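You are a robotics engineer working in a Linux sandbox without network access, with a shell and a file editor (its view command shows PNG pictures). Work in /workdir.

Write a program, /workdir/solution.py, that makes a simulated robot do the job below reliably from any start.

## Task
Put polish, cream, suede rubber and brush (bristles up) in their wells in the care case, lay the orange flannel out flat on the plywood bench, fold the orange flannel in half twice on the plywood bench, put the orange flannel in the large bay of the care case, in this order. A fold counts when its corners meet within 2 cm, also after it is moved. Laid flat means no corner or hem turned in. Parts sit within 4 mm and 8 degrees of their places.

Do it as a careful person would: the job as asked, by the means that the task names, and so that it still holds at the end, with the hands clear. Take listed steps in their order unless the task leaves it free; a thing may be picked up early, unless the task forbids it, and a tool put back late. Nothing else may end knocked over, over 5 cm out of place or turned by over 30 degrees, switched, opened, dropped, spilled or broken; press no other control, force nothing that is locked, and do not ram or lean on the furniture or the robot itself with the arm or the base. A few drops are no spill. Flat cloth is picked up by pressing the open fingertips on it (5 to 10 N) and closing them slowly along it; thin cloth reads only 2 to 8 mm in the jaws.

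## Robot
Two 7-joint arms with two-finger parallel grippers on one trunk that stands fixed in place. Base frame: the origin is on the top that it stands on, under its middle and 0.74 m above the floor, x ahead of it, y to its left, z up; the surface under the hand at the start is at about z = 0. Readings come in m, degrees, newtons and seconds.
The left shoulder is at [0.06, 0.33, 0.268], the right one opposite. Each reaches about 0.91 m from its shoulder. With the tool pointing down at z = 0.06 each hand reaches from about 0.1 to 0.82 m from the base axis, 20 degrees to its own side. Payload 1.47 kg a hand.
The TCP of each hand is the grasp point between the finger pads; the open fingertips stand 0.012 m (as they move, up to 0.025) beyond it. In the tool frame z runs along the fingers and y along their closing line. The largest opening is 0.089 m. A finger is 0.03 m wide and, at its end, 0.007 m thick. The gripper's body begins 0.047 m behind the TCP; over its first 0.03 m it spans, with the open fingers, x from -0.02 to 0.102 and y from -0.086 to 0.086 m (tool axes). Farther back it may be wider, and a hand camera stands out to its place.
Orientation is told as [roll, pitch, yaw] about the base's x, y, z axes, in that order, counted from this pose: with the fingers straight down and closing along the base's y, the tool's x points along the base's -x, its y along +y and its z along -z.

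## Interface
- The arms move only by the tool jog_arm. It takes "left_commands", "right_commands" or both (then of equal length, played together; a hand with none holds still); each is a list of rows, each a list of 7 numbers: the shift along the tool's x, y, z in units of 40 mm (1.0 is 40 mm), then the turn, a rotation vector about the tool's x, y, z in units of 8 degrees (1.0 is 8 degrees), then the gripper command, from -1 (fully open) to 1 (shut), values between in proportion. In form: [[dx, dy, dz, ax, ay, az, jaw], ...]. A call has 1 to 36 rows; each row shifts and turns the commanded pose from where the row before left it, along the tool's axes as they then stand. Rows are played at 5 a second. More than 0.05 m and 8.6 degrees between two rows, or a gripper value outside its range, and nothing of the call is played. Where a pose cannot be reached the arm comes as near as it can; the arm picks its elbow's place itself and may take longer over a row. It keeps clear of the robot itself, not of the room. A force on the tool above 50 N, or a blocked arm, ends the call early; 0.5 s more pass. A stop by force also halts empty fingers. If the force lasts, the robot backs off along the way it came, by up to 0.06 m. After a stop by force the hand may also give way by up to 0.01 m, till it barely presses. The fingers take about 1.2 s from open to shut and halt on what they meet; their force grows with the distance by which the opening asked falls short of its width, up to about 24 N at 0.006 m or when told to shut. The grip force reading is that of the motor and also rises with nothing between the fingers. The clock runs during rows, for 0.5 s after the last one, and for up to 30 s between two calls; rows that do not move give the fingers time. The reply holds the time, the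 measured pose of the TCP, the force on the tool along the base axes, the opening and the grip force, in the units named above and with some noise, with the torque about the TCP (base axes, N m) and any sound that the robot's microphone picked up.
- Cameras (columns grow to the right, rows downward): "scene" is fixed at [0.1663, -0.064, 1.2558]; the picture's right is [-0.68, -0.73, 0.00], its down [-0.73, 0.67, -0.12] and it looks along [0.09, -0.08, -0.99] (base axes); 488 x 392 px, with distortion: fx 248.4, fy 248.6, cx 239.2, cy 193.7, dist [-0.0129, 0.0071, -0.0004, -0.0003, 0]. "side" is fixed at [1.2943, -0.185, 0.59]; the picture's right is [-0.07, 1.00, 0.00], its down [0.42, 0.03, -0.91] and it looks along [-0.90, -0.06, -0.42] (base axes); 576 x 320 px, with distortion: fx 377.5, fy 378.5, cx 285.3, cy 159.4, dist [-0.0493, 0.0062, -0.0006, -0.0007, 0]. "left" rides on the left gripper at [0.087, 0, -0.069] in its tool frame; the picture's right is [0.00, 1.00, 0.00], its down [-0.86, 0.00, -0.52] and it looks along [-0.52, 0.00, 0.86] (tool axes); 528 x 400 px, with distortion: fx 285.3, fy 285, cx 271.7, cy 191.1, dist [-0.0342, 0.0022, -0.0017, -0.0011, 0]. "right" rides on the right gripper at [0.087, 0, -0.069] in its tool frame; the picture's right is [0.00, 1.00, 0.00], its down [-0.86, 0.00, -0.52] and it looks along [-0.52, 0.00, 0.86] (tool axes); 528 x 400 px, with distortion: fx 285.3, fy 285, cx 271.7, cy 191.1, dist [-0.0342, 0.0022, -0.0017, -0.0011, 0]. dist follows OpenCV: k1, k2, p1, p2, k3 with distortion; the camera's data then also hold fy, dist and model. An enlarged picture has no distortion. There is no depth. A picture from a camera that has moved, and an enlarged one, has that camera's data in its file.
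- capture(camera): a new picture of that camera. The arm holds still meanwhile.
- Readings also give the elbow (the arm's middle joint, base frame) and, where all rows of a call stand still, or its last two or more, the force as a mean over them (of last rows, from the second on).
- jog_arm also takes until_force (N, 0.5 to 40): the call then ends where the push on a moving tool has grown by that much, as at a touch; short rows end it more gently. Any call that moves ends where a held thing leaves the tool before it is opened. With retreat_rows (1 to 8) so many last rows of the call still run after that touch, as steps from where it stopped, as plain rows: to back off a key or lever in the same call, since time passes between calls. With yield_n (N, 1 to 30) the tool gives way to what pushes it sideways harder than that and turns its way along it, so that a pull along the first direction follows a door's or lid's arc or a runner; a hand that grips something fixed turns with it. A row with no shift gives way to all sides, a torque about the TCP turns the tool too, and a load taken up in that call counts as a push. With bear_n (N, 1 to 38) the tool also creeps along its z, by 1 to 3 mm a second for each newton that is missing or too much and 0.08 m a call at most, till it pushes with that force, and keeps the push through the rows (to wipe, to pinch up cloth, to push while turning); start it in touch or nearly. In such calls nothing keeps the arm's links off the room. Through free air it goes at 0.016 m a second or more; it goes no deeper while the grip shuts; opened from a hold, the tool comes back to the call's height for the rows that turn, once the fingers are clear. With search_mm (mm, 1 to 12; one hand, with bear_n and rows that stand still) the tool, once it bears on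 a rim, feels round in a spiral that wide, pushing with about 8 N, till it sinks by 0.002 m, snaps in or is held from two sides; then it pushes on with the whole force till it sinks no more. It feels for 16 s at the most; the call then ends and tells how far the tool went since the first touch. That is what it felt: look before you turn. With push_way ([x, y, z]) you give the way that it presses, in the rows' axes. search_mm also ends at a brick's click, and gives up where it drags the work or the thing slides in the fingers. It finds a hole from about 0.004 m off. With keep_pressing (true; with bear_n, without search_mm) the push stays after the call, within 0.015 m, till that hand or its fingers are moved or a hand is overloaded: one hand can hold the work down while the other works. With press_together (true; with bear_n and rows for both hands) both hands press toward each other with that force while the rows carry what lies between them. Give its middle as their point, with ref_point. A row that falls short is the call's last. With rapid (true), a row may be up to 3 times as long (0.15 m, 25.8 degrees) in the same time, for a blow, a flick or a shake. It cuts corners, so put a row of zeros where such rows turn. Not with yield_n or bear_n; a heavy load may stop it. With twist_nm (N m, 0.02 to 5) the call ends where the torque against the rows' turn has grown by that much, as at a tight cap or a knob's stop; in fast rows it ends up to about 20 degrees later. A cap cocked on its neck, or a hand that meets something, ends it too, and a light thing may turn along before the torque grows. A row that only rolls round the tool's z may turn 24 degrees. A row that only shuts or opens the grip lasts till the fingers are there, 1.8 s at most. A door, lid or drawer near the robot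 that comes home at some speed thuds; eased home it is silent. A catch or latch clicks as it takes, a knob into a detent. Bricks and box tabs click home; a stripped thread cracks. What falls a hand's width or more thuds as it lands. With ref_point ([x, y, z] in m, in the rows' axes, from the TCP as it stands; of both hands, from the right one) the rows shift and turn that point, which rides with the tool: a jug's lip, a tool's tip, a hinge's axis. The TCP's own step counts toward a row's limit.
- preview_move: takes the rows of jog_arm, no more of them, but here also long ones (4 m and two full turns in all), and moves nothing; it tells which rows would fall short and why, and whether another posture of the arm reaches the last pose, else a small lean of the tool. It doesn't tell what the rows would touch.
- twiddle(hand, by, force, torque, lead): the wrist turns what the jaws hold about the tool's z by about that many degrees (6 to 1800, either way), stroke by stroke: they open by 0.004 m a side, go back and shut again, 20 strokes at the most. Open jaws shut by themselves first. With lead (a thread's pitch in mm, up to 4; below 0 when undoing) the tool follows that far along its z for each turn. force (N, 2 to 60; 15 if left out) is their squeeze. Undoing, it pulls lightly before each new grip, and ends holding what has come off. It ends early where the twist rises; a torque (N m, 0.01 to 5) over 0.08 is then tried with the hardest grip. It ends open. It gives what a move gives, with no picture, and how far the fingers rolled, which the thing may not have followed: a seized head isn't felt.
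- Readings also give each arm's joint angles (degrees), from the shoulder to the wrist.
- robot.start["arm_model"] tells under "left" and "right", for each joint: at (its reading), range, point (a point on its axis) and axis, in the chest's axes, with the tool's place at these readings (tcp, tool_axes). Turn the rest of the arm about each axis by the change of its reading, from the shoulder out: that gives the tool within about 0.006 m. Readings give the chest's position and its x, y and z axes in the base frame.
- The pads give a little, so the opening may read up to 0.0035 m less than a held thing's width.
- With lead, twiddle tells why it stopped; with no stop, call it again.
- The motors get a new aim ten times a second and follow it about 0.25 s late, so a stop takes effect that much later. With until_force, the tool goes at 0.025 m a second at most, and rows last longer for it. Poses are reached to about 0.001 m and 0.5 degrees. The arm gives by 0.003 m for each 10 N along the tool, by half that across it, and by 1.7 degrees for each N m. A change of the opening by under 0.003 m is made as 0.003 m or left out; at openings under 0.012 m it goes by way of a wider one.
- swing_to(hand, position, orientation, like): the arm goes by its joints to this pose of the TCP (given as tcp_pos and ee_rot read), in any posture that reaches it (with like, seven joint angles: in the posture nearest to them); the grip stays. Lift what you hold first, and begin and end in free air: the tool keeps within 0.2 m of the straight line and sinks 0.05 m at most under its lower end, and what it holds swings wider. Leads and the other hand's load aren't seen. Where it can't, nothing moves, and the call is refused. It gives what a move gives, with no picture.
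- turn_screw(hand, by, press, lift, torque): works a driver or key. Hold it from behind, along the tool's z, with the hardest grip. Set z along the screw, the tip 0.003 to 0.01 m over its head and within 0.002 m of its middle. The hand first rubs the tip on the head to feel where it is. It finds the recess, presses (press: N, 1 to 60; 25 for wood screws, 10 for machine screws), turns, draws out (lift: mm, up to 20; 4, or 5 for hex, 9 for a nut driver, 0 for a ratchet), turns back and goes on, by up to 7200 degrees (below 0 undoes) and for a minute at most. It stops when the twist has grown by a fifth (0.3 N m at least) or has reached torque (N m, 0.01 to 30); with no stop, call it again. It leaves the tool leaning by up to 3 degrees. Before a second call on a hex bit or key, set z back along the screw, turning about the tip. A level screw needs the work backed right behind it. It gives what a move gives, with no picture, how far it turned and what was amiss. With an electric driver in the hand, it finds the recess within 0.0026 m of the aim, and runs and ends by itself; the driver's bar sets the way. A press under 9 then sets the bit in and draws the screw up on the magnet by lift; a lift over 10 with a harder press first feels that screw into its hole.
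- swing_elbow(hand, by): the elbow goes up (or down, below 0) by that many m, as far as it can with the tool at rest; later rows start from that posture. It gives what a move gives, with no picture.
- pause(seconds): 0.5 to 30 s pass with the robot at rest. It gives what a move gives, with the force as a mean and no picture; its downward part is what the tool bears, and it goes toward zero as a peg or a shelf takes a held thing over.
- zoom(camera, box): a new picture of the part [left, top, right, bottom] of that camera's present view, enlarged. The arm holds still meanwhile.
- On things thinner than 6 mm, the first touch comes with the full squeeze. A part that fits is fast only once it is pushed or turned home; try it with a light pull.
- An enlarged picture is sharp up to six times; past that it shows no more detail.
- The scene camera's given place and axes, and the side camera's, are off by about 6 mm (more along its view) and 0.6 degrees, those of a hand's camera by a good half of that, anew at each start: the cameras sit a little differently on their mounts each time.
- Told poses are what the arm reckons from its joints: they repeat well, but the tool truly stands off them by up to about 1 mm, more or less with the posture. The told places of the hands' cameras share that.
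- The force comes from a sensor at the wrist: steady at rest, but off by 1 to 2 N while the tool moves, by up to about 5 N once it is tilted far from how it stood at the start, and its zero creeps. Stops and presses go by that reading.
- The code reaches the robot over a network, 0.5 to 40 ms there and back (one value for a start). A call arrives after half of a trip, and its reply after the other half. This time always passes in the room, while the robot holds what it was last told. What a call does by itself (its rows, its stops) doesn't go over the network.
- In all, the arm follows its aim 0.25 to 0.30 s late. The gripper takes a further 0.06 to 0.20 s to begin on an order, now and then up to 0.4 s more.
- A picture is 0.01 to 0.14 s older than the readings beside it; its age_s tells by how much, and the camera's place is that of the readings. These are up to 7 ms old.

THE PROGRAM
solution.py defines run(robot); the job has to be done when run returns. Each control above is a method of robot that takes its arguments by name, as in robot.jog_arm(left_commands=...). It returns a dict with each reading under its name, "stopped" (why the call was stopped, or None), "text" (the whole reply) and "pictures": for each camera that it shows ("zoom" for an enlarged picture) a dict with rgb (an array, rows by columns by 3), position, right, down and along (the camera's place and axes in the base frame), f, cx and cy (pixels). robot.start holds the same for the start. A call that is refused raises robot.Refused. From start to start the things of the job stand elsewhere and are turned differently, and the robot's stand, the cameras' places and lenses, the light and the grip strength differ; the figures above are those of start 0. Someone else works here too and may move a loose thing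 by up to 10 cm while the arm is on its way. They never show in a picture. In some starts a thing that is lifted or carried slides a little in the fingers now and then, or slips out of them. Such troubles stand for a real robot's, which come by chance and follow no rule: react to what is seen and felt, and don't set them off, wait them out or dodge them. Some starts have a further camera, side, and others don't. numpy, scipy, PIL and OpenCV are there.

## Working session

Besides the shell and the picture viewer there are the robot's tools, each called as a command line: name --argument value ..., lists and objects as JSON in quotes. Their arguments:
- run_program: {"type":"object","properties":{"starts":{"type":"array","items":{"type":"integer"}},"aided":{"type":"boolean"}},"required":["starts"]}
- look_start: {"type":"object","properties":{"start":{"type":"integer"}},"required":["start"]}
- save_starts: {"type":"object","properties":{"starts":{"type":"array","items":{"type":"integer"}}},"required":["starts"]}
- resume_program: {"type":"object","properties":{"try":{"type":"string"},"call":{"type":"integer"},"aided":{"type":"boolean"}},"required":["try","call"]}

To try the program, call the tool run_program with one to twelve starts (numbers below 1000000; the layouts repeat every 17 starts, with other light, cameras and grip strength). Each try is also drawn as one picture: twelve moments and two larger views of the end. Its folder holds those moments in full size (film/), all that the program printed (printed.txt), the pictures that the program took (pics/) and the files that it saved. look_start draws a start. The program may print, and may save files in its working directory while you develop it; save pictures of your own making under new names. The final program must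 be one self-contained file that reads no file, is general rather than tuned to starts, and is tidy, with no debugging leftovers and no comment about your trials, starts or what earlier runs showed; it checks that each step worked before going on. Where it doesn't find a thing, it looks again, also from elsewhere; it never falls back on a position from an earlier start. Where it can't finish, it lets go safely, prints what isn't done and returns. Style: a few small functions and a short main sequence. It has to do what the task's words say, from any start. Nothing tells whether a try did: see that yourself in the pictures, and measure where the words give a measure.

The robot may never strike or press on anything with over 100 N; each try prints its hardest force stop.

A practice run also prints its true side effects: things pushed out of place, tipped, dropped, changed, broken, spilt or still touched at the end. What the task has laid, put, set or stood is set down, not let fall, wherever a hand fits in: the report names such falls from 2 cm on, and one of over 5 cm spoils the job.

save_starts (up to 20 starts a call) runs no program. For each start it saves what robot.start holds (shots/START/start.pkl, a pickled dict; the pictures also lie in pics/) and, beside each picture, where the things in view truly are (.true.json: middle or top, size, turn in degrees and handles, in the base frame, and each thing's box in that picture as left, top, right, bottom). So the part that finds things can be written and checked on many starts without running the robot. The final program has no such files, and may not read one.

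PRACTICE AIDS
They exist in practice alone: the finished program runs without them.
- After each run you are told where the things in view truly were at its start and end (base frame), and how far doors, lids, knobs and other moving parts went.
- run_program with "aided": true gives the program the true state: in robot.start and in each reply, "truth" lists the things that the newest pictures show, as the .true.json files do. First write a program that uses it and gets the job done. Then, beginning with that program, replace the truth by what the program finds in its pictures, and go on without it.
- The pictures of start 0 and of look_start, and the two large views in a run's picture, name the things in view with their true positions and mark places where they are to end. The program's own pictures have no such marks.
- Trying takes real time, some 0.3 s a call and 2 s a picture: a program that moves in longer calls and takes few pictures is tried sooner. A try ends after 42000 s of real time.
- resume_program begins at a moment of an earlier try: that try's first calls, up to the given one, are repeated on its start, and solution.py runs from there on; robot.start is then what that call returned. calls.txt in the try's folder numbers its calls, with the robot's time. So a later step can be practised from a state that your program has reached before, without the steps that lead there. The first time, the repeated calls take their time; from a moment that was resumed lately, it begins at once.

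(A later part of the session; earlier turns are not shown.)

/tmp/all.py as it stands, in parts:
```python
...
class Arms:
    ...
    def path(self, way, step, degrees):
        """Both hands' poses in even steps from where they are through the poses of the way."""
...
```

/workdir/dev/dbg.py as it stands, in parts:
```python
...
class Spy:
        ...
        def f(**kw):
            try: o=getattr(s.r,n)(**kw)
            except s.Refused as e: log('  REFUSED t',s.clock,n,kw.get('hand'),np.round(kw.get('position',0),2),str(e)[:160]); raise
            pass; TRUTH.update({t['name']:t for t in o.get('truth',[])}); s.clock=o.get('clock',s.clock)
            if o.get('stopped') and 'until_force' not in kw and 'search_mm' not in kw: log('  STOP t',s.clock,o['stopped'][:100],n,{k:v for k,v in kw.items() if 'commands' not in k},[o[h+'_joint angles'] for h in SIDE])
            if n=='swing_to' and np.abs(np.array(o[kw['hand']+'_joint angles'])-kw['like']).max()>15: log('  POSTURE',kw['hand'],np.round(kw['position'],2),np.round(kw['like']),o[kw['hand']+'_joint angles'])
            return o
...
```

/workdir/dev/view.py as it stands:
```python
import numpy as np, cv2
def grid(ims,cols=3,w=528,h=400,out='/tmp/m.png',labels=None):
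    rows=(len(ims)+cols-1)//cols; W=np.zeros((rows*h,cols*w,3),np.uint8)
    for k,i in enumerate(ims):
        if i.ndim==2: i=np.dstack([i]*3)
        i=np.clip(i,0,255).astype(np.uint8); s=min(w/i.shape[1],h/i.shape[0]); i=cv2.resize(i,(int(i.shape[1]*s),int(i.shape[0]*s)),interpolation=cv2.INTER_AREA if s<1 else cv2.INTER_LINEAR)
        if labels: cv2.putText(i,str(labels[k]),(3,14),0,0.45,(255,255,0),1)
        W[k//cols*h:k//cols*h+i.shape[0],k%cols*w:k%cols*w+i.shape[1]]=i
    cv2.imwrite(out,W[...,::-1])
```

run_program --starts '[65,48,36,37,56,43,66,72,50,59]' --aided true

```text
start 65: the program ran to its end; ended at 937 s after 580 calls; force stops 0; side effects: none; picture: runs/069_start65/film.png
truly, at the start (base frame, m): red polish tin middle [0.222, -0.315, 0.025], turned 90.0 degrees; blue cream jar middle [0.195, -0.019, 0.033], turned 33.0 degrees; shoe brush middle [0.218, -0.147, 0.028], turned -133.0 degrees; grey suede rubber middle [0.24, 0.075, 0.012], turned 168.0 degrees; orange flannel middle [0.263, 0.203, 0.019], its own corners [[0.348, 0.229, 0.006], [0.242, 0.277, 0.002], [0.155, 0.143, 0.001], [0.361, 0.15, 0.003]], 30% lying open; plywood bench top [0.152, -0.21, 0.0], turned 90.0 degrees; large bay of the care case top [0.392, -0.232, 0.017], turned 90.0 degrees; wooden care case middle [0.392, -0.16, 0.027], turned 90.0 degrees; care kit board middle [0.337, -0.16, 0.006], turned 90.0 degrees
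truly, at the end (base frame, m): red polish tin middle [0.453, -0.094, 0.03], turned 106.0 degrees; blue cream jar middle [0.453, -0.028, 0.038], turned 26.0 degrees; shoe brush middle [0.384, -0.06, 0.033], turned -90.0 degrees; grey suede rubber middle [0.321, -0.06, 0.029], turned 90.0 degrees; orange flannel middle [0.395, -0.227, 0.021], its own corners [[0.458, -0.152, 0.024], [0.463, -0.166, 0.024], [0.46, -0.148, 0.018], [0.461, -0.149, 0.019]], 26% lying open; plywood bench top [0.152, -0.21, 0.0], turned 90.0 degrees; large bay of the care case top [0.392, -0.233, 0.017], turned 90.0 degrees; near heel margin middle [0.166, 0.673, 0.186], turned to 77.1 degrees (shut 0.0, open 80.0); far heel margin middle [0.108, 0.673, 0.186], turned to 74.5 degrees (shut 0.0, open 80.0)
truly, parts that move: near heel margin turns from 0 (shut) to 80 (open) degrees: 77.1 at the start, 77.1 to 77.1 on the way, 77.1 at the end; far heel margin turns from 0 (shut) to 80 (open) degrees: 74.5 at the start, 74.5 to 74.5 on the way, 74.5 at the end

start 48: the program ran to its end; ended at 788 s after 504 calls; force stops 0; side effects: none; picture: runs/069_start48/film.png
truly, at the start (base frame, m): red polish tin middle [0.222, -0.315, 0.025], turned 90.0 degrees; blue cream jar middle [0.195, -0.019, 0.033], turned 33.0 degrees; shoe brush middle [0.218, -0.147, 0.028], turned -133.0 degrees; grey suede rubber middle [0.24, 0.075, 0.012], turned 168.0 degrees; orange flannel middle [0.263, 0.203, 0.019], its own corners [[0.348, 0.229, 0.006], [0.242, 0.277, 0.002], [0.155, 0.143, 0.001], [0.361, 0.15, 0.003]], 30% lying open; plywood bench top [0.152, -0.21, 0.0], turned 90.0 degrees; large bay of the care case top [0.392, -0.232, 0.017], turned 90.0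 degrees; wooden care case middle [0.392, -0.16, 0.027], turned 90.0 degrees; care kit board middle [0.337, -0.16, 0.006], turned 90.0 degrees
truly, at the end (base frame, m): red polish tin middle [0.451, -0.093, 0.03], turned 112.0 degrees; blue cream jar middle [0.453, -0.027, 0.038], turned 37.0 degrees; shoe brush middle [0.384, -0.06, 0.033], turned -90.0 degrees; grey suede rubber middle [0.322, -0.061, 0.029], turned 90.0 degrees; orange flannel middle [0.418, 0.316, 0.009], its own corners [[0.515, 0.342, 0.006], [0.511, 0.329, 0.005], [0.51, 0.331, 0.004], [0.509, 0.334, 0.012]], 24% lying open; plywood bench top [0.152, -0.21, 0.0], turned 90.0 degrees; large bay of the care case top [0.392, -0.233, 0.017], turned 90.0 degrees
truly, parts that move: near heel margin turns from 0 (shut) to 80 (open) degrees: 77.1 at the start, 77.1 to 77.1 on the way, 77.1 at the end
Not finished: spoilt. The later steps are not done either.

start 36: the program ran to its end; ended at 612 s after 427 calls; force stops 0; side effects: care flannel on the floor; picture: runs/069_start36/film.png
truly, at the start (base frame, m): red polish tin middle [0.222, -0.315, 0.025], turned 90.0 degrees; blue cream jar middle [0.214, 0.078, 0.021], turned -174.0 degrees; shoe brush middle [0.222, -0.195, 0.028], turned 90.0 degrees; grey suede rubber middle [0.129, -0.071, 0.012], turned 142.0 degrees; orange flannel middle [0.283, 0.155, 0.016], its own corners [[0.351, 0.185, 0.001], [0.253, 0.227, 0.002], [0.185, 0.129, 0.01], [0.363, 0.089, 0.006]], 30% lying open; plywood bench top [0.152, -0.21, 0.0], turned 90.0 degrees; large bay of the care case top [0.392, -0.233, 0.017], turned 90.0 degrees; wooden care case middle [0.392, -0.16, 0.027], turned 90.0 degrees; care kit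 board middle [0.337, -0.16, 0.006], turned 90.0 degrees
truly, at the end (base frame, m): red polish tin middle [0.453, -0.093, 0.03], turned 103.0 degrees; blue cream jar middle [0.406, 0.418, 0.02], turned 155.0 degrees; shoe brush middle [0.222, -0.195, 0.028], turned 90.0 degrees; grey suede rubber middle [0.129, -0.071, 0.012], turned 142.0 degrees; orange flannel middle [0.422, 0.49, -0.723], its own corners [[0.385, 0.425, -0.739], [0.387, 0.445, -0.718], [0.352, 0.456, -0.729], [0.54, 0.453, -0.739]], 21% lying open; plywood bench top [0.152, -0.21, 0.0], turned 90.0 degrees; large bay of the care case top [0.392, -0.233, 0.017], turned 90.0 degrees; near heel margin middle [0.166, 0.673, 0.186], turned to 77.1 degrees (shut 0.0, open 80.0); near ball margin middle [0.176, 0.779, 0.187], turned to 77.9 degrees (shut 0.0, open 80.0)
truly, parts that move: near heel margin turns from 0 (shut) to 80 (open) degrees: 77.1 at the start, 77.1 to 77.1 on the way, 77.1 at the end; near waist margin turns from 0 (shut) to 80 (open) degrees: 75.9 at the start, 75.9 to 75.9 on the way, 75.9 at the end; far heel margin turns from 0 (shut) to 80 (open) degrees: 74.5 at the start, 74.5 to 74.5 on the way, 74.5 at the end; near ball margin turns from 0 (shut) to 80 (open) degrees: 77.9 at the start, 77.9 to 77.9 on the way, 77.9 at the end; far waist margin turns from 0 (shut) to 80 (open) degrees: 74.1 at the start, 74.1 to 74.1 on the way, 74.1 at the end; far ball margin turns from 0 (shut) to 80 (open) degrees: 76.6 at the start, 76.6 to 76.6 on the way, 76.6 at the end
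Not finished: the flannel was not found. The later steps are not done either.

start 37: the program ran to its end; ended at 929 s after 552 calls; force stops 0; side effects: none; picture: runs/069_start37/film.png
truly, at the start (base frame, m): red polish tin middle [0.222, -0.315, 0.025], turned 90.0 degrees; blue cream jar middle [0.247, 0.051, 0.021], turned 90.0 degrees; shoe brush middle [0.222, -0.195, 0.028], turned 90.0 degrees; grey suede rubber middle [0.209, -0.022, 0.024], turned -93.0 degrees; orange flannel middle [0.318, 0.18, 0.018], its own corners [[0.406, 0.188, 0.001], [0.308, 0.244, 0.002], [0.21, 0.181, 0.002], [0.386, 0.085, 0.002]], 28% lying open; plywood bench top [0.152, -0.21, 0.0], turned 90.0 degrees; large bay of the care case top [0.392, -0.232, 0.017], turned 90.0 degrees; wooden care case middle [0.392, -0.16, 0.027], turned 90.0 degrees; care kit board middle [0.337, -0.16, 0.006], turned 90.0 degrees
truly, at the end (base frame, m): red polish tin middle [0.453, -0.091, 0.03], turned 106.0 degrees; blue cream jar middle [0.452, -0.026, 0.038], turned 87.0 degrees; shoe brush middle [0.384, -0.06, 0.033], turned 90.0 degrees; grey suede rubber middle [0.321, -0.06, 0.029], turned -90.0 degrees; orange flannel middle [0.411, 0.319, 0.009], its own corners [[0.506, 0.343, 0.003], [0.505, 0.332, 0.003], [0.505, 0.336, 0.001], [0.5, 0.333, 0.009]], 23% lying open; plywood bench top [0.152, -0.21, 0.0], turned 90.0 degrees; large bay of the care case top [0.392, -0.232, 0.017], turned 90.0 degrees
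Not finished: spoilt. The later steps are not done either.

start 56: the program ran to its end; ended at 1260 s after 781 calls; force stops 0; side effects: none; picture: runs/069_start56/film.png
truly, at the start (base frame, m): red polish tin middle [0.222, -0.315, 0.025], turned 90.0 degrees; blue cream jar middle [0.188, -0.003, 0.033], turned -89.0 degrees; shoe brush middle [0.222, -0.195, 0.028], turned 90.0 degrees; grey suede rubber middle [0.152, -0.08, 0.02], turned -146.0 degrees; orange flannel middle [0.249, 0.14, 0.021], its own corners [[0.339, 0.163, 0.001], [0.253, 0.209, 0.002], [0.144, 0.153, 0.001], [0.285, 0.056, 0.004]], 27% lying open; plywood bench top [0.152, -0.21, 0.0], turned 90.0 degrees; large bay of the care case top [0.392, -0.232, 0.017], turned 90.0 degrees; wooden care case middle [0.392, -0.16, 0.027], turned 90.0 degrees; care kit board middle [0.337, -0.16, 0.006], turned 90.0 degrees
truly, at the end (base frame, m): red polish tin middle [0.454, -0.093, 0.03], turned 95.0 degrees; blue cream jar middle [0.453, -0.025, 0.038], turned -96.0 degrees; shoe brush middle [0.386, -0.059, 0.033], turned 90.0 degrees; grey suede rubber middle [0.323, -0.06, 0.029], turned -90.0 degrees; orange flannel middle [0.392, -0.234, 0.024], its own corners [[0.46, -0.166, 0.026], [0.457, -0.18, 0.031], [0.462, -0.159, 0.018], [0.461, -0.159, 0.021]], 24% lying open; plywood bench top [0.152, -0.21, 0.0], turned 90.0 degrees; large bay of the care case top [0.392, -0.232, 0.017], turned 90.0 degrees
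Not finished: spoilt. The later steps are not done either.

start 43: the program ran to its end; ended at 893 s after 647 calls; force stops 0; side effects: none; picture: runs/069_start43/film.png
truly, at the start (base frame, m): red polish tin middle [0.222, -0.315, 0.025], turned 90.0 degrees; blue cream jar middle [0.204, 0.063, 0.021], turned -48.0 degrees; shoe brush middle [0.222, -0.195, 0.028], turned 90.0 degrees; grey suede rubber middle [0.292, 0.062, 0.012], turned -39.0 degrees; orange flannel middle [0.336, 0.217, 0.018], its own corners [[0.413, 0.255, 0.001], [0.307, 0.289, 0.002], [0.235, 0.183, 0.003], [0.436, 0.149, 0.004]], 30% lying open; plywood bench top [0.152, -0.21, 0.0], turned 90.0 degrees; large bay of the care case top [0.392, -0.232, 0.017], turned 90.0 degrees; wooden care case middle [0.392, -0.16, 0.027], turned 90.0 degrees; care kit board middle [0.337, -0.16, 0.006], turned 90.0 degrees
truly, at the end (base frame, m): red polish tin middle [0.452, -0.093, 0.03], turned 101.0 degrees; blue cream jar middle [0.452, -0.027, 0.038], turned -70.0 degrees; shoe brush middle [0.26, -0.243, 0.028], turned 88.0 degrees; grey suede rubber middle [0.323, -0.06, 0.029], turned -90.0 degrees; orange flannel middle [0.336, 0.247, 0.016], its own corners [[0.411, 0.278, 0.001], [0.311, 0.312, 0.002], [0.23, 0.215, 0.006], [0.447, 0.196, 0.004]], 28% lying open; plywood bench top [0.152, -0.21, 0.0], turned 90.0 degrees; large bay of the care case top [0.392, -0.233, 0.017], turned 90.0 degrees
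Not finished: the brush is not in its well. The later steps are not done either.

start 66: the program ran to its end; ended at 1043 s after 608 calls; force stops 0; side effects: none; picture: runs/069_start66/film.png
truly, at the start (base frame, m): red polish tin middle [0.222, -0.315, 0.025], turned 90.0 degrees; blue cream jar middle [0.176, 0.072, 0.021], turned 153.0 degrees; shoe brush middle [0.222, -0.195, 0.028], turned 90.0 degrees; grey suede rubber middle [0.158, -0.056, 0.021], turned -136.0 degrees; orange flannel middle [0.287, 0.219, 0.02], its own corners [[0.368, 0.234, 0.005], [0.283, 0.296, 0.002], [0.268, 0.214, 0.044], [0.347, 0.147, 0.004]], 22% lying open; plywood bench top [0.152, -0.21, 0.0], turned 90.0 degrees; large bay of the care case top [0.392, -0.232, 0.017], turned 90.0 degrees; wooden care case middle [0.392, -0.16, 0.027], turned 90.0 degrees; care kit board middle [0.337, -0.16, 0.006], turned 90.0 degrees
truly, at the end (base frame, m): red polish tin middle [0.453, -0.092, 0.03], turned 106.0 degrees; blue cream jar middle [0.453, -0.025, 0.038], turned 153.0 degrees; shoe brush middle [0.384, -0.06, 0.033], turned 91.0 degrees; grey suede rubber middle [0.322, -0.061, 0.029], turned -90.0 degrees; orange flannel middle [0.397, -0.226, 0.02], its own corners [[0.465, -0.16, 0.026], [0.461, -0.152, 0.023], [0.462, -0.151, 0.02], [0.463, -0.15, 0.018]], 26% lying open; plywood bench top [0.152, -0.21, 0.0], turned 90.0 degrees; large bay of the care case top [0.392, -0.232, 0.017], turned 90.0 degrees; near heel margin middle [0.166, 0.673, 0.186], turned to 77.1 degrees (shut 0.0, open 80.0); near waist margin middle [0.17, 0.726, 0.186], turned to 75.9 degrees (shut 0.0, open 80.0); far heel margin middle [0.108, 0.673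, 0.186], turned to 74.5 degrees (shut 0.0, open 80.0); far waist margin middle [0.104, 0.726, 0.186], turned to 74.1 degrees (shut 0.0, open 80.0)
truly, parts that move: near heel margin turns from 0 (shut) to 80 (open) degrees: 77.1 at the start, 77.1 to 77.1 on the way, 77.1 at the end; near waist margin turns from 0 (shut) to 80 (open) degrees: 75.9 at the start, 75.9 to 75.9 on the way, 75.9 at the end; far heel margin turns from 0 (shut) to 80 (open) degrees: 74.5 at the start, 74.5 to 74.5 on the way, 74.5 at the end; far waist margin turns from 0 (shut) to 80 (open) degrees: 74.1 at the start, 74.1 to 74.1 on the way, 74.1 at the end

start 72: the program ran to its end; ended at 1031 s after 603 calls; force stops 0; side effects: none; picture: runs/069_start72/film.png
truly, at the start (base frame, m): red polish tin middle [0.222, -0.315, 0.025], turned 90.0 degrees; blue cream jar middle [0.148, 0.053, 0.021], turned -117.0 degrees; shoe brush middle [0.222, -0.195, 0.028], turned 90.0 degrees; grey suede rubber middle [0.155, -0.044, 0.021], turned 163.0 degrees; orange flannel middle [0.32, 0.152, 0.016], its own corners [[0.392, 0.196, 0.001], [0.285, 0.228, 0.002], [0.223, 0.127, 0.023], [0.443, 0.113, 0.003]], 33% lying open; plywood bench top [0.152, -0.21, 0.0], turned 90.0 degrees; large bay of the care case top [0.392, -0.232, 0.017], turned 90.0 degrees; wooden care case middle [0.392, -0.16, 0.027], turned 90.0 degrees; care kit board middle [0.337, -0.16, 0.006], turned 90.0 degrees
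truly, at the end (base frame, m): red polish tin middle [0.453, -0.093, 0.03], turned 112.0 degrees; blue cream jar middle [0.452, -0.026, 0.038], turned -109.0 degrees; shoe brush middle [0.383, -0.06, 0.033], turned 90.0 degrees; grey suede rubber middle [0.322, -0.06, 0.029], turned -90.0 degrees; orange flannel middle [0.398, -0.235, 0.026], its own corners [[0.461, -0.164, 0.025], [0.463, -0.181, 0.022], [0.457, -0.156, 0.018], [0.461, -0.159, 0.023]], 24% lying open; plywood bench top [0.152, -0.21, 0.0], turned 90.0 degrees; large bay of the care case top [0.392, -0.232, 0.017], turned 90.0 degrees; near heel margin middle [0.166, 0.673, 0.186], turned to 77.1 degrees (shut 0.0, open 80.0)
truly, parts that move: near heel margin turns from 0 (shut) to 80 (open) degrees: 77.1 at the start, 77.1 to 77.1 on the way, 77.1 at the end

start 50: the program ran to its end; ended at 1035 s after 629 calls; force stops 0; side effects: none; picture: runs/069_start50/film.png
truly, at the start (base frame, m): red polish tin middle [0.272, -0.315, 0.025], turned 90.0 degrees; blue cream jar middle [0.192, -0.046, 0.021], turned 63.0 degrees; shoe brush middle [0.214, -0.169, 0.028], turned 13.0 degrees; grey suede rubber middle [0.33, 0.073, 0.012], turned 91.0 degrees; orange flannel middle [0.306, 0.239, 0.021], its own corners [[0.382, 0.26, 0.001], [0.273, 0.29, 0.002], [0.244, 0.266, 0.025], [0.394, 0.145, 0.003]], 23% lying open; plywood bench top [0.202, -0.21, 0.0], turned 90.0 degrees; large bay of the care case top [0.442, -0.232, 0.017], turned 90.0 degrees; wooden care case middle [0.442, -0.16, 0.027], turned 90.0 degrees; care kit board middle [0.387, -0.16, 0.006], turned 90.0 degrees
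truly, at the end (base frame, m): red polish tin middle [0.503, -0.092, 0.03], turned 100.0 degrees; blue cream jar middle [0.503, -0.026, 0.038], turned 76.0 degrees; shoe brush middle [0.433, -0.061, 0.033], turned 90.0 degrees; grey suede rubber middle [0.372, -0.061, 0.029], turned 90.0 degrees; orange flannel middle [0.453, -0.231, 0.023], its own corners [[0.485, -0.193, 0.018], [0.515, -0.161, 0.023], [0.51, -0.153, 0.02], [0.51, -0.155, 0.018]], 25% lying open; plywood bench top [0.202, -0.21, 0.0], turned 90.0 degrees; large bay of the care case top [0.442, -0.233, 0.017], turned 90.0 degrees

start 59: the program ran to its end; ended at 1256 s after 713 calls; force stops 0; side effects: none; picture: runs/069_start59/film.png
truly, at the start (base frame, m): red polish tin middle [0.222, -0.315, 0.025], turned 90.0 degrees; blue cream jar middle [0.194, -0.041, 0.033], turned 144.0 degrees; shoe brush middle [0.222, -0.195, 0.028], turned 90.0 degrees; grey suede rubber middle [0.158, -0.124, 0.021], turned -170.0 degrees; orange flannel middle [0.305, 0.166, 0.017], its own corners [[0.391, 0.169, 0.007], [0.304, 0.236, 0.002], [0.202, 0.164, 0.006], [0.347, 0.075, 0.005]], 29% lying open; plywood bench top [0.152, -0.21, 0.0], turned 90.0 degrees; large bay of the care case top [0.392, -0.232, 0.017], turned 90.0 degrees; wooden care case middle [0.392, -0.16, 0.027], turned 90.0 degrees; care kit board middle [0.337, -0.16, 0.006], turned 90.0 degrees
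truly, at the end (base frame, m): red polish tin middle [0.453, -0.093, 0.03], turned 106.0 degrees; blue cream jar middle [0.453, -0.025, 0.038], turned 138.0 degrees; shoe brush middle [0.384, -0.059, 0.033], turned 91.0 degrees; grey suede rubber middle [0.323, -0.06, 0.029], turned -90.0 degrees; orange flannel middle [0.412, -0.219, 0.027], its own corners [[0.466, -0.153, 0.025], [0.466, -0.147, 0.018], [0.467, -0.146, 0.023], [0.467, -0.15, 0.024]], 21% lying open; plywood bench top [0.152, -0.21, 0.0], turned 90.0 degrees; large bay of the care case top [0.392, -0.232, 0.017], turned 90.0 degrees
Not finished: spoilt. The later steps are not done either.
```

```bash
cd /workdir; for s in 36 43; do echo "=== $s"; grep -v "POSTURE" runs/069_start$s/log.txt | sed 's/np.float64//g; s/np.True_/T/g' | cut -c1-170; done
```

```text
=== 36
measure_part t=59 ('polish', ([0.222, -0.315, 0.024], 0, [-0.1, -0.3, -0.5, 0]))
measure_part t=78 ('cream', ([0.214, 0.077, 0.023], 93, [0.0, -1.3, 2.1, 89]))
measure_part t=95 ('rubber', ([0.129, -0.072, 0.012], 0, [0.0, -0.8, 0.0, 0]))
measure_part t=107 ('brush', ([0.222, -0.196, 0.028], 0, [0.0, -0.6, 0.0, 0]))
#0 f t116 [204, 176] dent 79 r23 s29 [] open 0.30 g [97, 107] z [1, 2, 10, 6]
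approach t=122 left [0.22, -0.31, 0.05, 249.81, -24.4, 8.97] [262. -26.   3.] of 20
still_there t=122 True
pick t=128 (True, 0.054)
case_still_at t=131 (T, T)
  release at [ 0.4538 -0.093   0.0576] [ 0.3 -0.8 -0.5] 0.054
measure_part t=146 ('polish', ([0.453, -0.093, 0.03], 0, [0.2, -0.4, -0.5, 0]))
#1 f t152 [204, 176] dent 78 r23 s29 [] open 0.30 g [97, 107] z [1, 2, 10, 6]
measure_part t=181 ('cream', ([0.247, 0.105, 0.021], 91, [-0.3, -1.1, 0.2, 88]))
#2 f t187 [202, 169] dent 70 r26 s27 [] open 0.29 g [91, 111] z [2, 2, 8, 4]
measure_part t=215 ('cream', ([0.267, 0.146, 0.02], 89, [-0.0, -0.1, -0.8, 88]))
#3 f t222 [191, 162] dent 64 r24 s26 [] open 0.27 g [86, 108] z [4, 2, 8, 3]
measure_part t=251 ('cream', ([0.284, 0.189, 0.021], 90, [0.7, -1.5, 0.4, 88]))
#4 f t258 [190, 161] dent 62 r24 s26 [] open 0.27 g [83, 109] z [5, 2, 9, 3]
  REFUSED t 290.1 swing_to right [0.34 0.09 0.14] it found no way there; nothing moved
  no travel t 290.1 {'right': [0.34, 0.09, 0.11, -60.0, 41.57, 24.0]}
measure_part t=293 ('cream', ([0.302, 0.229, 0.02], 86, [0.8, -0.1, -0.7, 88]))
#5 f t300 [190, 160] dent 62 r24 s25 [] open 0.27 g [81, 110] z [5, 2, 8, 4]
measure_part t=333 ('cream', ([0.313, 0.269, 0.02], 85, [0.8, -0.2, -0.7, 88]))
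#6 f t340 [191, 154] dent 59 r24 s25 [] open 0.26 g [81, 110] z [5, 2, 7, 4]
measure_part t=375 ('cream', ([0.328, 0.308, 0.02], 88, [0.9, -0.3, -0.9, 89]))
#7 f t385 [189, 154] dent 58 r25 s25 [] open 0.26 g [81, 110] z [5, 1, 11, 4]
measure_part t=418 ('cream', ([0.339, 0.347, 0.021], 88, [0.4, -0.6, -0.1, 89]))
#8 f t428 [174, 127] dent 49 r24 s19 [] open 0.23 g [103, 144] z [-208, -67, 5, -62]
measure_part t=461 ('cream', ([0.368, 0.383, 0.021], 90, [0.6, -0.7, 1.1, 89]))
#9 f t480 [120, 80] dent 32 r19 s8 [] open 0.16 g [108, 152] z [-289, -200, 1, -123]
measure_part t=505 ('cream', ([0.388, 0.421, 0.022], 91, [1.5, -0.9, 1.9, 90]))
#10 f t521 [85, 37] dent 22 r25 s3 [] open 0.11 g [88, 124] z [-344, -267, 1, -179]
measure_part t=548 ('cream', ([0.407, 0.418, 0.02], 89, [0.7, -0.3, -0.1, 90]))
END t612 open 0.21 g [29, 38] z [-739, -718, -729, -739]
=== 43
measure_part t=59 ('polish', ([0.222, -0.315, 0.024], 0, [-0.2, -0.2, -0.5, 0]))
measure_part t=70 ('cream', ([0.203, 0.062, 0.022], 6, [-1.1, -0.8, 1.2, 0]))
measure_part t=82 ('rubber', ([0.292, 0.062, 0.012], 0, [0.0, -0.1, 0.0, 0]))
measure_part t=94 ('brush', ([0.222, -0.195, 0.028], 0, [0.1, 0.2, 0.0, 0]))
#0 f t99 [196, 190] dent 73 r25 s29 [] open 0.30 g [109, 111] z [1, 2, 3, 4]
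approach t=106 left [0.22, -0.31, 0.05, 242.06, -22.97, 12.18] [263. -26.   3.] of 20
still_there t=106 True
pick t=112 (True, 0.0536)
  STOP t 114.6 stopped in row 13 (left hand): the held thing left the tool; the commanded pose is now the measured  jog_arm {} [[54.0, 22.2, -2.2, 114.3, 39.8, 33.1, 96.9
  release at [ 0.2225 -0.3146  0.0406] [0.  0.6 1.6] 0.0
  no outline polish 1
  no outline polish 2
measure_part t=145 ('polish', None)
measure_part t=154 ('polish', ([0.366, -0.204, 0.03], 0, [-1.1, -1.0, -0.5, 0]))
approach t=168 left [0.37, -0.2, 0.05, 272.44, -0.0, -0.0] [270.   0.  -0.] of 20
still_there t=168 True
pick t=174 (True, 0.0533)
case_still_at t=176 (T, T)
  release at [ 0.4522 -0.0939  0.0567] [-0.7  0.6  0.6] 0.0533
measure_part t=189 ('polish', ([0.452, -0.093, 0.03], 0, [0.3, -0.5, -0.5, 0]))
#1 f t194 [196, 189] dent 73 r25 s29 [] open 0.30 g [109, 111] z [1, 2, 3, 4]
approach t=205 right [0.21, 0.06, 0.05, -107.76, -3.63, 4.95] [-120.   -0.    0.] of 20
still_there t=205 True
pick t=210 (True, 0.04)
  release at [ 0.3836 -0.2232  0.0686] [ 0.1 -0.1 -0.4] 0.0393
measure_part t=228 ('cream', ([0.384, -0.223, 0.038], 0, [-0.9, -0.3, 0.0, 0]))
approach t=237 right [0.38, -0.22, 0.07, -279.77, -0.0, 0.0] [-285.    0.   -0.] of 20
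still_there t=237 True
pick t=244 (True, 0.0393)
  STOP t 244.9 stopped in row 5 (right hand): the held thing left the tool; the commanded pose is now the measured  jog_arm {} [[-21.4, -14.6, -1.2, 133.5, -0.2, 61.2, -2
  release at [ 0.3996 -0.1803  0.1142] [ 0.1 -0.2 -0.3] 0.0031
measure_part t=256 ('cream', ([0.387, -0.222, 0.038], 0, [-1.4, 0.0, 0.0, 0]))
approach t=270 left [0.39, -0.22, 0.07, 268.74, 0.0, 0.0] [270.  -0.  -0.] of 20
still_there t=270 True
pick t=275 (True, 0.04)
case_still_at t=278 (T, T)
  release at [ 0.4511 -0.0275  0.0655] [-0.3  0.5  0.5] 0.04
measure_part t=292 ('cream', ([0.451, -0.027, 0.038], 0, [0.5, -0.1, 0.0, 0]))
#2 f t297 [196, 189] dent 73 r25 s29 [] open 0.30 g [109, 111] z [1, 2, 3, 4]
measure_part t=322 ('rubber', ([0.292, 0.062, 0.012], 0, [0.1, -0.2, 0.0, 0]))
#3 f t328 [195, 175] dent 65 r27 s28 [] open 0.28 g [90, 106] z [1, 2, 6, 4]
approach t=332 left [0.29, 0.06, 0.04, 51.52, -0.0, -0.0] [ 0.  0. -0.] of 20
still_there t=332 True
pick t=337 (True, 0.0484)
case_still_at t=340 (T, T)
  release at [ 0.3217 -0.0604  0.054 ] [-0.2  0.5  1.3] 0.0484
measure_part t=355 ('rubber', ([0.323, -0.06, 0.029], 0, [-0.3, -0.4, 0.0, 0]))
#4 f t361 [195, 175] dent 65 r27 s28 [] open 0.28 g [90, 106] z [1, 2, 6, 4]
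approach t=366 left [0.23, -0.19, 0.05, 89.36, 0.2, 18.0] [90. -0.  0.] of 20
still_there t=366 True
  release at [ 0.2374 -0.1958  0.0742] [-0.8  0.4  1.9] 0.0504
pick t=371 (False, 0.0585)
  no outline brush 3
measure_part t=387 ('brush', ([0.26, -0.243, 0.028], 0, [-0.0, 0.1, 0.0, 0]))
#5 f t393 [195, 174] dent 65 r27 s28 [] open 0.28 g [90, 106] z [1, 2, 6, 4]
approach t=399 left [0.26, -0.21, 0.05, 87.47, 0.0, -0.0] [90.  0. -0.] of 20
still_there t=399 False
measure_part t=420 ('brush', ([0.26, -0.243, 0.028], 0, [-0.4, -0.0, 0.0, 0]))
#6 f t433 [194, 175] dent 65 r27 s28 [] open 0.28 g [90, 106] z [1, 2, 6, 4]
approach t=439 left [0.26, -0.21, 0.05, 87.22, 0.0, -0.0] [90.  0. -0.] of 20
  release at [ 0.2612 -0.2132  0.0643] [0.  0.8 1.1] 0.0504
pick t=444 (False, 0.0585)
measure_part t=467 ('brush', ([0.26, -0.243, 0.028], 0, [-0.1, -0.2, 0.0, 0]))
#7 f t478 [195, 174] dent 64 r28 s28 [] open 0.28 g [90, 106] z [1, 2, 6, 4]
approach t=484 left [0.26, -0.21, 0.05, 86.83, -0.0, 0.0] [90. -0.  0.] of 20
  release at [ 0.2613 -0.2138  0.0646] [-0.2  0.7  1.2] 0.0497
pick t=490 (False, 0.0577)
measure_part t=512 ('brush', ([0.26, -0.243, 0.028], 0, [-0.1, 0.1, 0.0, 0]))
#8 f t526 [195, 175] dent 64 r28 s28 [] open 0.28 g [90, 106] z [1, 2, 6, 4]
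approach t=533 left [0.26, -0.21, 0.05, 86.96, 0.0, -0.0] [90.  0. -0.] of 20
  release at [ 0.2616 -0.2137  0.0645] [-0.9  1.   2.6] 0.0499
pick t=539 (False, 0.058)
measure_part t=561 ('brush', ([0.26, -0.243, 0.028], 0, [-0.1, 0.2, 0.0, 0]))
#9 f t574 [195, 175] dent 64 r27 s28 [] open 0.28 g [90, 106] z [1, 2, 6, 4]
approach t=580 left [0.26, -0.21, 0.05, 87.54, -0.0, 0.0] [90.  0. -0.] of 20
  release at [ 0.2613 -0.2131  0.0647] [-0.4  1.1  1.2] 0.0499
pick t=585 (False, 0.058)
measure_part t=608 ('brush', ([0.26, -0.243, 0.028], 0, [-0.3, 0.0, 0.0, 0]))
#10 f t621 [195, 174] dent 64 r27 s28 [] open 0.28 g [90, 106] z [1, 2, 6, 4]
approach t=627 left [0.26, -0.21, 0.05, 86.96, 0.0, -0.0] [90.  0. -0.] of 20
  release at [ 0.2616 -0.2129  0.0647] [-0.9  1.1  1.8] 0.0504
pick t=632 (False, 0.0585)
measure_part t=654 ('brush', ([0.26, -0.243, 0.028], 0, [-0.1, 0.0, 0.0, 0]))
#11 f t666 [195, 175] dent 65 r27 s28 [] open 0.28 g [90, 106] z [1, 2, 6, 4]
approach t=673 left [0.26, -0.21, 0.05, 87.18, 0.0, -0.0] [90.  0. -0.] of 20
  release at [ 0.262  -0.2134  0.0647] [0.4 0.6 0.3] 0.0499
pick t=678 (False, 0.0585)
measure_part t=701 ('brush', ([0.26, -0.243, 0.028], 0, [0.1, -0.1, 0.0, 0]))
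#12 f t714 [195, 174] dent 65 r27 s28 [] open 0.28 g [90, 106] z [1, 2, 6, 4]
approach t=720 left [0.26, -0.21, 0.05, 87.66, 0.0, -0.0] [90.  0. -0.] of 20
  release at [ 0.2619 -0.2126  0.0648] [0.  0.7 1.1] 0.0499
pick t=726 (False, 0.058)
measure_part t=749 ('brush', ([0.26, -0.243, 0.028], 0, [-0.1, 0.1, 0.0, 0]))
#13 f t761 [195, 174] dent 65 r27 s28 [] open 0.28 g [90, 106] z [1, 2, 6, 4]
approach t=767 left [0.26, -0.21, 0.05, 87.22, -0.0, 0.0] [90.  0. -0.] of 20
  release at [ 0.2621 -0.2129  0.0646] [-0.7  1.4  2.8] 0.0504
pick t=773 (False, 0.0585)
measure_part t=795 ('brush', ([0.26, -0.243, 0.028], 0, [-0.1, 0.1, 0.0, 0]))
#14 f t808 [195, 175] dent 65 r27 s28 [] open 0.28 g [90, 106] z [1, 2, 6, 4]
approach t=814 left [0.26, -0.21, 0.05, 87.14, -0.0, 0.0] [90.  0. -0.] of 20
  release at [ 0.2621 -0.2129  0.0648] [-0.1  1.4  1.7] 0.0499
pick t=819 (False, 0.058)
measure_part t=842 ('brush', ([0.26, -0.243, 0.028], 0, [-0.0, 0.0, 0.0, 0]))
#15 f t854 [195, 175] dent 65 r27 s28 [] open 0.28 g [90, 106] z [1, 2, 6, 4]
approach t=860 left [0.26, -0.21, 0.05, 87.13, 0.0, -0.0] [90.  0. -0.] of 20
  release at [ 0.2624 -0.2129  0.0647] [-1.   0.7  2.7] 0.0504
pick t=866 (False, 0.0585)
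measure_part t=888 ('brush', ([0.26, -0.243, 0.028], 0, [-0.0, 0.1, 0.0, 0]))
END t893 open 0.28 g [90, 106] z [1, 2, 6, 4]
```

```bash
cd /workdir; for s in 65 48 37 56 66 72 50 59; do echo "=== $s"; sed -n '/L folded/,$p' runs/069_start$s/log.txt | grep -E "^CYCLE|   L |MISHAP" | grep -v "L low" | sed 's/, / /g; s/   L //' | tr '\n' '|' | sed 's/CYCLE/\nC/g; s/ z \[[^]]*\] c0 \[0 0 0\]//g' ; echo; done
```

```text
=== 65
folded o [-4 6 5] s [-3 -1 -1]|
C 0.05|before o [-4 5 3] s [-3 -1 -1]|hang o [-3 2 1] s [-3 -1 -1] z [-1 8 7] c0 [10 -20 11]|down o [-2 1 -1] s [-4 -1 -2] z [-2 8 7] c0 [7 -20 13]|after o [-3 4 -2] s [-1 1 -1]|
C 0.02|before o [-2 5 -2] s [-2 1 -1]|hang o [-10 -11 -16] s [-4 -1 -2] z [6 16 14] c0 [18 -50 2]|down o [-3 -13 -16] s [-1 -2 -2] z [0 12 9] c0 [19 -49 7]|after o [-4 -3 -12] s [-2 0 -2]|
C 0.035|before o [-2 -2 -11] s [-2 1 -1]|hang o [-9 -13 -19] s [-6 -6 -8] z [5 7 4] c0 [21 -30 6]|down o [-6 -13 -18] s [-4 -2 -5] z [0 4 -1] c0 [18 -32 11]|after o [-1 -4 -16] s [-1 1 -3]|
C bay|before o [-1 -2 -14] s [-2 1 -1]|after o [-1 -4 -18] s [-1 2 -3]|
=== 48
folded o [-12 -16 -5] s [-2 -5 4]|
C 0.05|before o [-12 -16 -4] s [-2 -4 3]|hang o [-8 -10 -3] s [-2 -4 3] z [-12 -14 -2] c0 [15 -22 21]|down o [-4 -6 -3] s [-1 -4 3] z [-14 -16 -3] c0 [9 -22 24]|after o [-11 -12 -10] s [-4 -6 -1]|
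C 0.02|
=== 37
folded o [-11 -15 -5] s [-4 -6 -1]|
C 0.035|before o [-11 -15 -5] s [-2 -5 -1]|hang o [0 -6 -7] s [-1 -4 3] z [-15 -14 0] c0 [10 -38 19]|down o [4 2 -3] s [0 -4 1] z [-15 -17 -2] c0 [5 -38 21]|after o [-7 -11 -8] s [-1 -6 -1]|
C 0.05|before o [-7 -11 -7] s [0 -4 0]|hang o [-4 -6 -4] s [-1 -4 1] z [-8 -11 -4] c0 [8 -18 13]|down o [-2 -4 -3] s [-1 -4 0] z [-7 -11 -4] c0 [5 -17 13]|after o [-6 -8 -11] s [-4 -7 -3]|
C 0.02|
=== 56
folded o [-5 4 1] s [-4 1 1]|
C 0.05|before o [-5 4 1] s [-2 1 2]|hang o [-3 2 1] s [-1 2 4] z [-2 7 6] c0 [10 -23 11]|down o [-2 1 -1] s [-2 2 3] z [-3 7 5] c0 [7 -23 13]|after o [-3 1 -6] s [0 4 3]|
C 0.02|before o [-2 1 -4] s [-1 3 4]|hang o [-11 -13 -18] s [-3 1 1] z [5 12 12] c0 [16 -48 2]|down o [-3 -13 -16] s [-1 0 4] z [0 12 11] c0 [15 -47 4]|after o [-3 -3 -11] s [-1 1 1]|
C 0.035|before o [-1 -2 -10] s [0 4 3]|hang o [-9 -16 -21] s [-4 -1 1] z [4 9 5] c0 [15 -32 2]|down o [-4 -13 -23] s [-1 1 11] z [0 6 4] c0 [13 -33 7]|after o [-2 -5 -18] s [-1 2 4]|
C bay|before o [0 -2 -15] s [1 4 6]|after o [0 -7 -21] s [1 2 5]|
=== 66
folded o [1 6 7] s [0 -1 0]|
C 0.05|before o [1 6 7] s [0 -1 0]|hang o [0 3 3] s [0 -1 0] z [2 7 9] c0 [10 -21 10]|down o [-1 1 1] s [1 -1 1] z [2 7 9] c0 [6 -22 13]|after o [-1 1 -1] s [1 -1 -1]|
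C 0.02|before o [0 3 1] s [0 -1 -1]|hang o [-6 -10 -17] s [-4 -6 -6] z [4 10 14] c0 [24 -45 5]|down o [-3 -7 -26] s [0 -1 2] z [4 10 16] c0 [18 -48 8]|after o [-1 0 -3] s [1 -1 -1]|
C 0.035|before o [-1 1 -2] s [1 -1 -1]|hang o [-4 -7 -12] s [-1 -3 -2] z [3 7 8] c0 [17 -33 8]|down o [-6 -8 -13] s [-1 -3 -2] z [3 6 5] c0 [14 -33 11]|after o [-1 -1 -8] s [1 0 -1]|
C bay|before o [0 -1 -7] s [1 1 0]|after o [-1 -2 -10] s [1 2 -2]|
=== 72
folded o [-2 8 4] s [-2 -2 1]|
C 0.02|before o [-1 8 5] s [-1 -2 2]|hang o [-2 -8 -9] s [-2 -2 1] z [1 17 16] c0 [11 -54 2]|down o [-2 -14 -16] s [-2 -3 1] z [-3 17 16] c0 [15 -53 4]|after o [-4 1 -4] s [-3 -4 -1]|
C 0.035|before o [-4 2 -4] s [-4 -4 -1]|hang o [-5 -7 -11] s [-4 -4 -1] z [0 9 5] c0 [16 -33 10]|down o [-4 -8 -11] s [-4 -6 -1] z [-1 6 3] c0 [14 -32 13]|after o [-1 -1 -9] s [-1 -3 -1]|
C 0.05|before o [0 0 -7] s [-1 -3 0]|hang o [-2 -2 -6] s [-2 -2 -1] z [-1 1 -3] c0 [11 -19 14]|down o [-1 -2 -5] s [-1 -2 -1] z [0 1 -4] c0 [7 -20 15]|after o [-2 -4 -16] s [-2 -2 -4]|
C bay|before o [-2 -4 -16] s [-2 -2 -2]|after o [-3 -8 -25] s [-4 -4 -6]|
=== 50
folded o [-4 4 -1] s [-4 -3 -1]|
C 0.05|before o [-2 5 -1] s [-5 -4 -2]|folded o [2 -5 1] s [5 4 2]|
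C 0.02|before o [4 -4 3] s [5 4 3]|hang o [-14 -24 -34] s [10 25 28] z [-1 0 11] c0 [30 37 -137]|down o [-37 -47 -45] s [12 25 30] z [7 0 10] c0 [-82 42 -10]|after o [-39 -47 -43] s [13 28 32]|
C 0.035|before o [-30 -37 -32] s [34 30 36]|folded o [30 37 32] s [-34 -30 -36]|
C bay|before o [40 45 37] s [-24 -22 -28]|after o [38 40 32] s [-25 -25 -30]|
=== 59
folded o [6 12 13] s [-3 -2 1]|
C 0.05|before o [6 12 13] s [-3 -2 1]|hang o [4 7 6] s [-2 -1 1] z [5 12 14] c0 [2 -22 2]|down o [1 3 2] s [-3 -1 1] z [6 14 16] c0 [2 -21 2]|after o [6 11 11] s [-1 1 2]|
C 0.02|before o [5 11 11] s [-1 -1 2]|hang o [-2 -3 -7] s [-2 0 3] z [10 18 23] c0 [9 -53 0]|down o [1 -5 -18] s [-2 -2 4] z [6 17 24] c0 [14 -50 1]|after o [4 4 4] s [-1 0 1]|
C 0.035|before o [4 4 4] s [-1 0 1]|hang o [-6 -12 -16] s [-4 1 4] z [10 17 19] c0 [16 -34 3]|down o [-10 -15 -21] s [-3 1 8] z [10 14 15] c0 [13 -34 6]|after o [2 0 0] s [-1 0 1]|
C bay|before o [2 1 0] s [1 1 3]|after o [1 -3 -6] s [-1 -1 0]|
```

```bash
cd /workdir; for s in 65 48 37 56 66 72 50 59; do echo "=== $s"; sed -n '/L folded/,$p' runs/069_start$s/log.txt | grep -E "^CYCLE|^#|MISHAP|faces" | sed 's/, / /g; s/ open.*//; s/ f t[0-9]*//; s/faces \([0-9.]*\).*/F\1/' | tr '\n' '|' | sed 's/CYCLE/\nC/g' ; echo; done; python - <<'E'
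import sys,glob,cv2; sys.path.insert(0,'/workdir/dev')
from view import grid
F=[]
for s,n in ((48,3),(37,5),(56,2),(59,2),(50,0)):
    fs=sorted(glob.glob('/workdir/runs/069_start%d/f[0-9]*.jpg'%s)); F+=fs[-n:] if n else []
grid([cv2.imread(f)[...,::-1] for f in F],6,260,260)
E
```

```text
=== 65

C 0.05|#14 [154 152] dent 7 r7 s26 [2]|#15 [152 151] dent 7 r7 s26 [2]|   F0.0051|#16 [153 150] dent 6 r9 s26 [2]|
C 0.02|#17 [152 150] dent 6 r10 s26 [2]|   F0.0049|#18 [151 151] dent 7 r12 s25 [2]|
C 0.035|#19 [151 148] dent 7 r12 s25 [2]|   F0.0049|#20 [151 150] dent 7 r9 s26 [2]|
C bay|#21 [150 149] dent 7 r9 s25 [2]|   F0.0043|#22 [147 147] dent 6 r3 s25 [2]|
=== 48

C 0.05|#13 [153 153] dent 7 r8 s26 [2]|#14 [154 150] dent 8 r8 s26 [2]|   F0.0048|#15 [154 154] dent 33 r21 s24 []|
C 0.02|#16 [154 153] dent 32 r20 s24 []|
=== 37

C 0.035|#15 [155 154] dent 8 r6 s27 [2]|#16 [155 153] dent 8 r6 s26 [2]|   F0.0048|#17 [154 153] dent 18 r13 s25 []|
C 0.05|#18 [155 153] dent 15 r11 s25 []|#19 [155 153] dent 16 r10 s25 []|   F0.0048|#20 [152 150] dent 32 r14 s23 []|
C 0.02|#21 [152 150] dent 32 r14 s23 []|
=== 56

C 0.05|#15 [154 151] dent 6 r9 s26 [2]|#16 [152 151] dent 7 r9 s26 [2]|   F0.0048|#17 [151 151] dent 13 r13 s25 [2]|
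C 0.02|#18 [152 150] dent 13 r13 s25 [2]|#19 [152 150] dent 11 r13 s25 [2]|   F0.0051|#20 [152 150] dent 14 r13 s25 []|
C 0.035|#21 [152 148] dent 13 r11 s24 [2]|   F0.0048|#22 [152 152] dent 18 r11 s25 []|
C bay|#23 [152 150] dent 16 r10 s24 []|   F0.0045|#24 [150 149] dent 26 r8 s23 []|
=== 66

C 0.05|#14 [153 153] dent 4 r7 s26 [2]|#15 [153 152] dent 5 r6 s26 [2]|   F0.0043|#16 [152 151] dent 5 r9 s26 [2]|
C 0.02|#17 [152 149] dent 5 r10 s26 [2]|   F0.0043|#18 [152 150] dent 5 r12 s26 [2]|
C 0.035|#19 [152 148] dent 5 r12 s25 [2]|   F0.0043|#20 [152 151] dent 5 r12 s26 [2]|
C bay|#21 [151 148] dent 6 r13 s25 [2]|   F0.0043|#22 [149 146] dent 5 r2 s25 [2]|
=== 72

C 0.02|#14 [153 151] dent 5 r9 s26 [2]|#15 [151 151] dent 5 r9 s26 [2]|   F0.0049|#16 [152 150] dent 6 r10 s26 [2]|
C 0.035|#17 [151 148] dent 5 r10 s26 [2]|   F0.0043|#18 [152 149] dent 4 r13 s25 [2]|
C 0.05|#19 [151 147] dent 5 r13 s25 [2]|   F0.0043|#20 [151 150] dent 15 r13 s24 []|
C bay|#21 [151 149] dent 12 r8 s24 [2]|   F0.0043|#22 [150 149] dent 22 r11 s22 []|
=== 50

C 0.05|#13 [153 152] dent 5 r8 s26 [2]|#14 [152 152] dent 6 r7 s26 [2]|#15 [153 152] dent 6 r7 s26 [2]|
C 0.02|#16 [154 153] dent 5 r7 s26 [2]|#17 [152 151] dent 4 r6 s26 [2]|   F0.0049|#18 [154 153] dent 12 r10 s25 [2]|
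C 0.035|#19 [152 151] dent 9 r8 s25 [2]|#20 [152 151] dent 8 r8 s25 [2]|
C bay|#21 [152 151] dent 11 r10 s25 [2]|#22 [152 151] dent 11 r11 s25 [2]|   F0.0053|#23 [150 149] dent 10 r9 s24 [2]|
=== 59

C 0.05|#18 [155 152] dent 6 r6 s26 [2]|#19 [154 150] dent 6 r5 s26 [2]|   F0.0044|#20 [154 151] dent 6 r6 s26 [2]|
C 0.02|#21 [153 150] dent 5 r6 s26 [2]|   F0.0048|#22 [154 150] dent 6 r8 s26 [2]|
C 0.035|#23 [154 148] dent 7 r8 s25 [2]|   F0.0048|#24 [153 149] dent 5 r11 s26 [2]|
C bay|#25 [153 147] dent 7 r11 s25 [2]|   F0.0044|#26 [151 142] dent 28 r25 s19 []|
```

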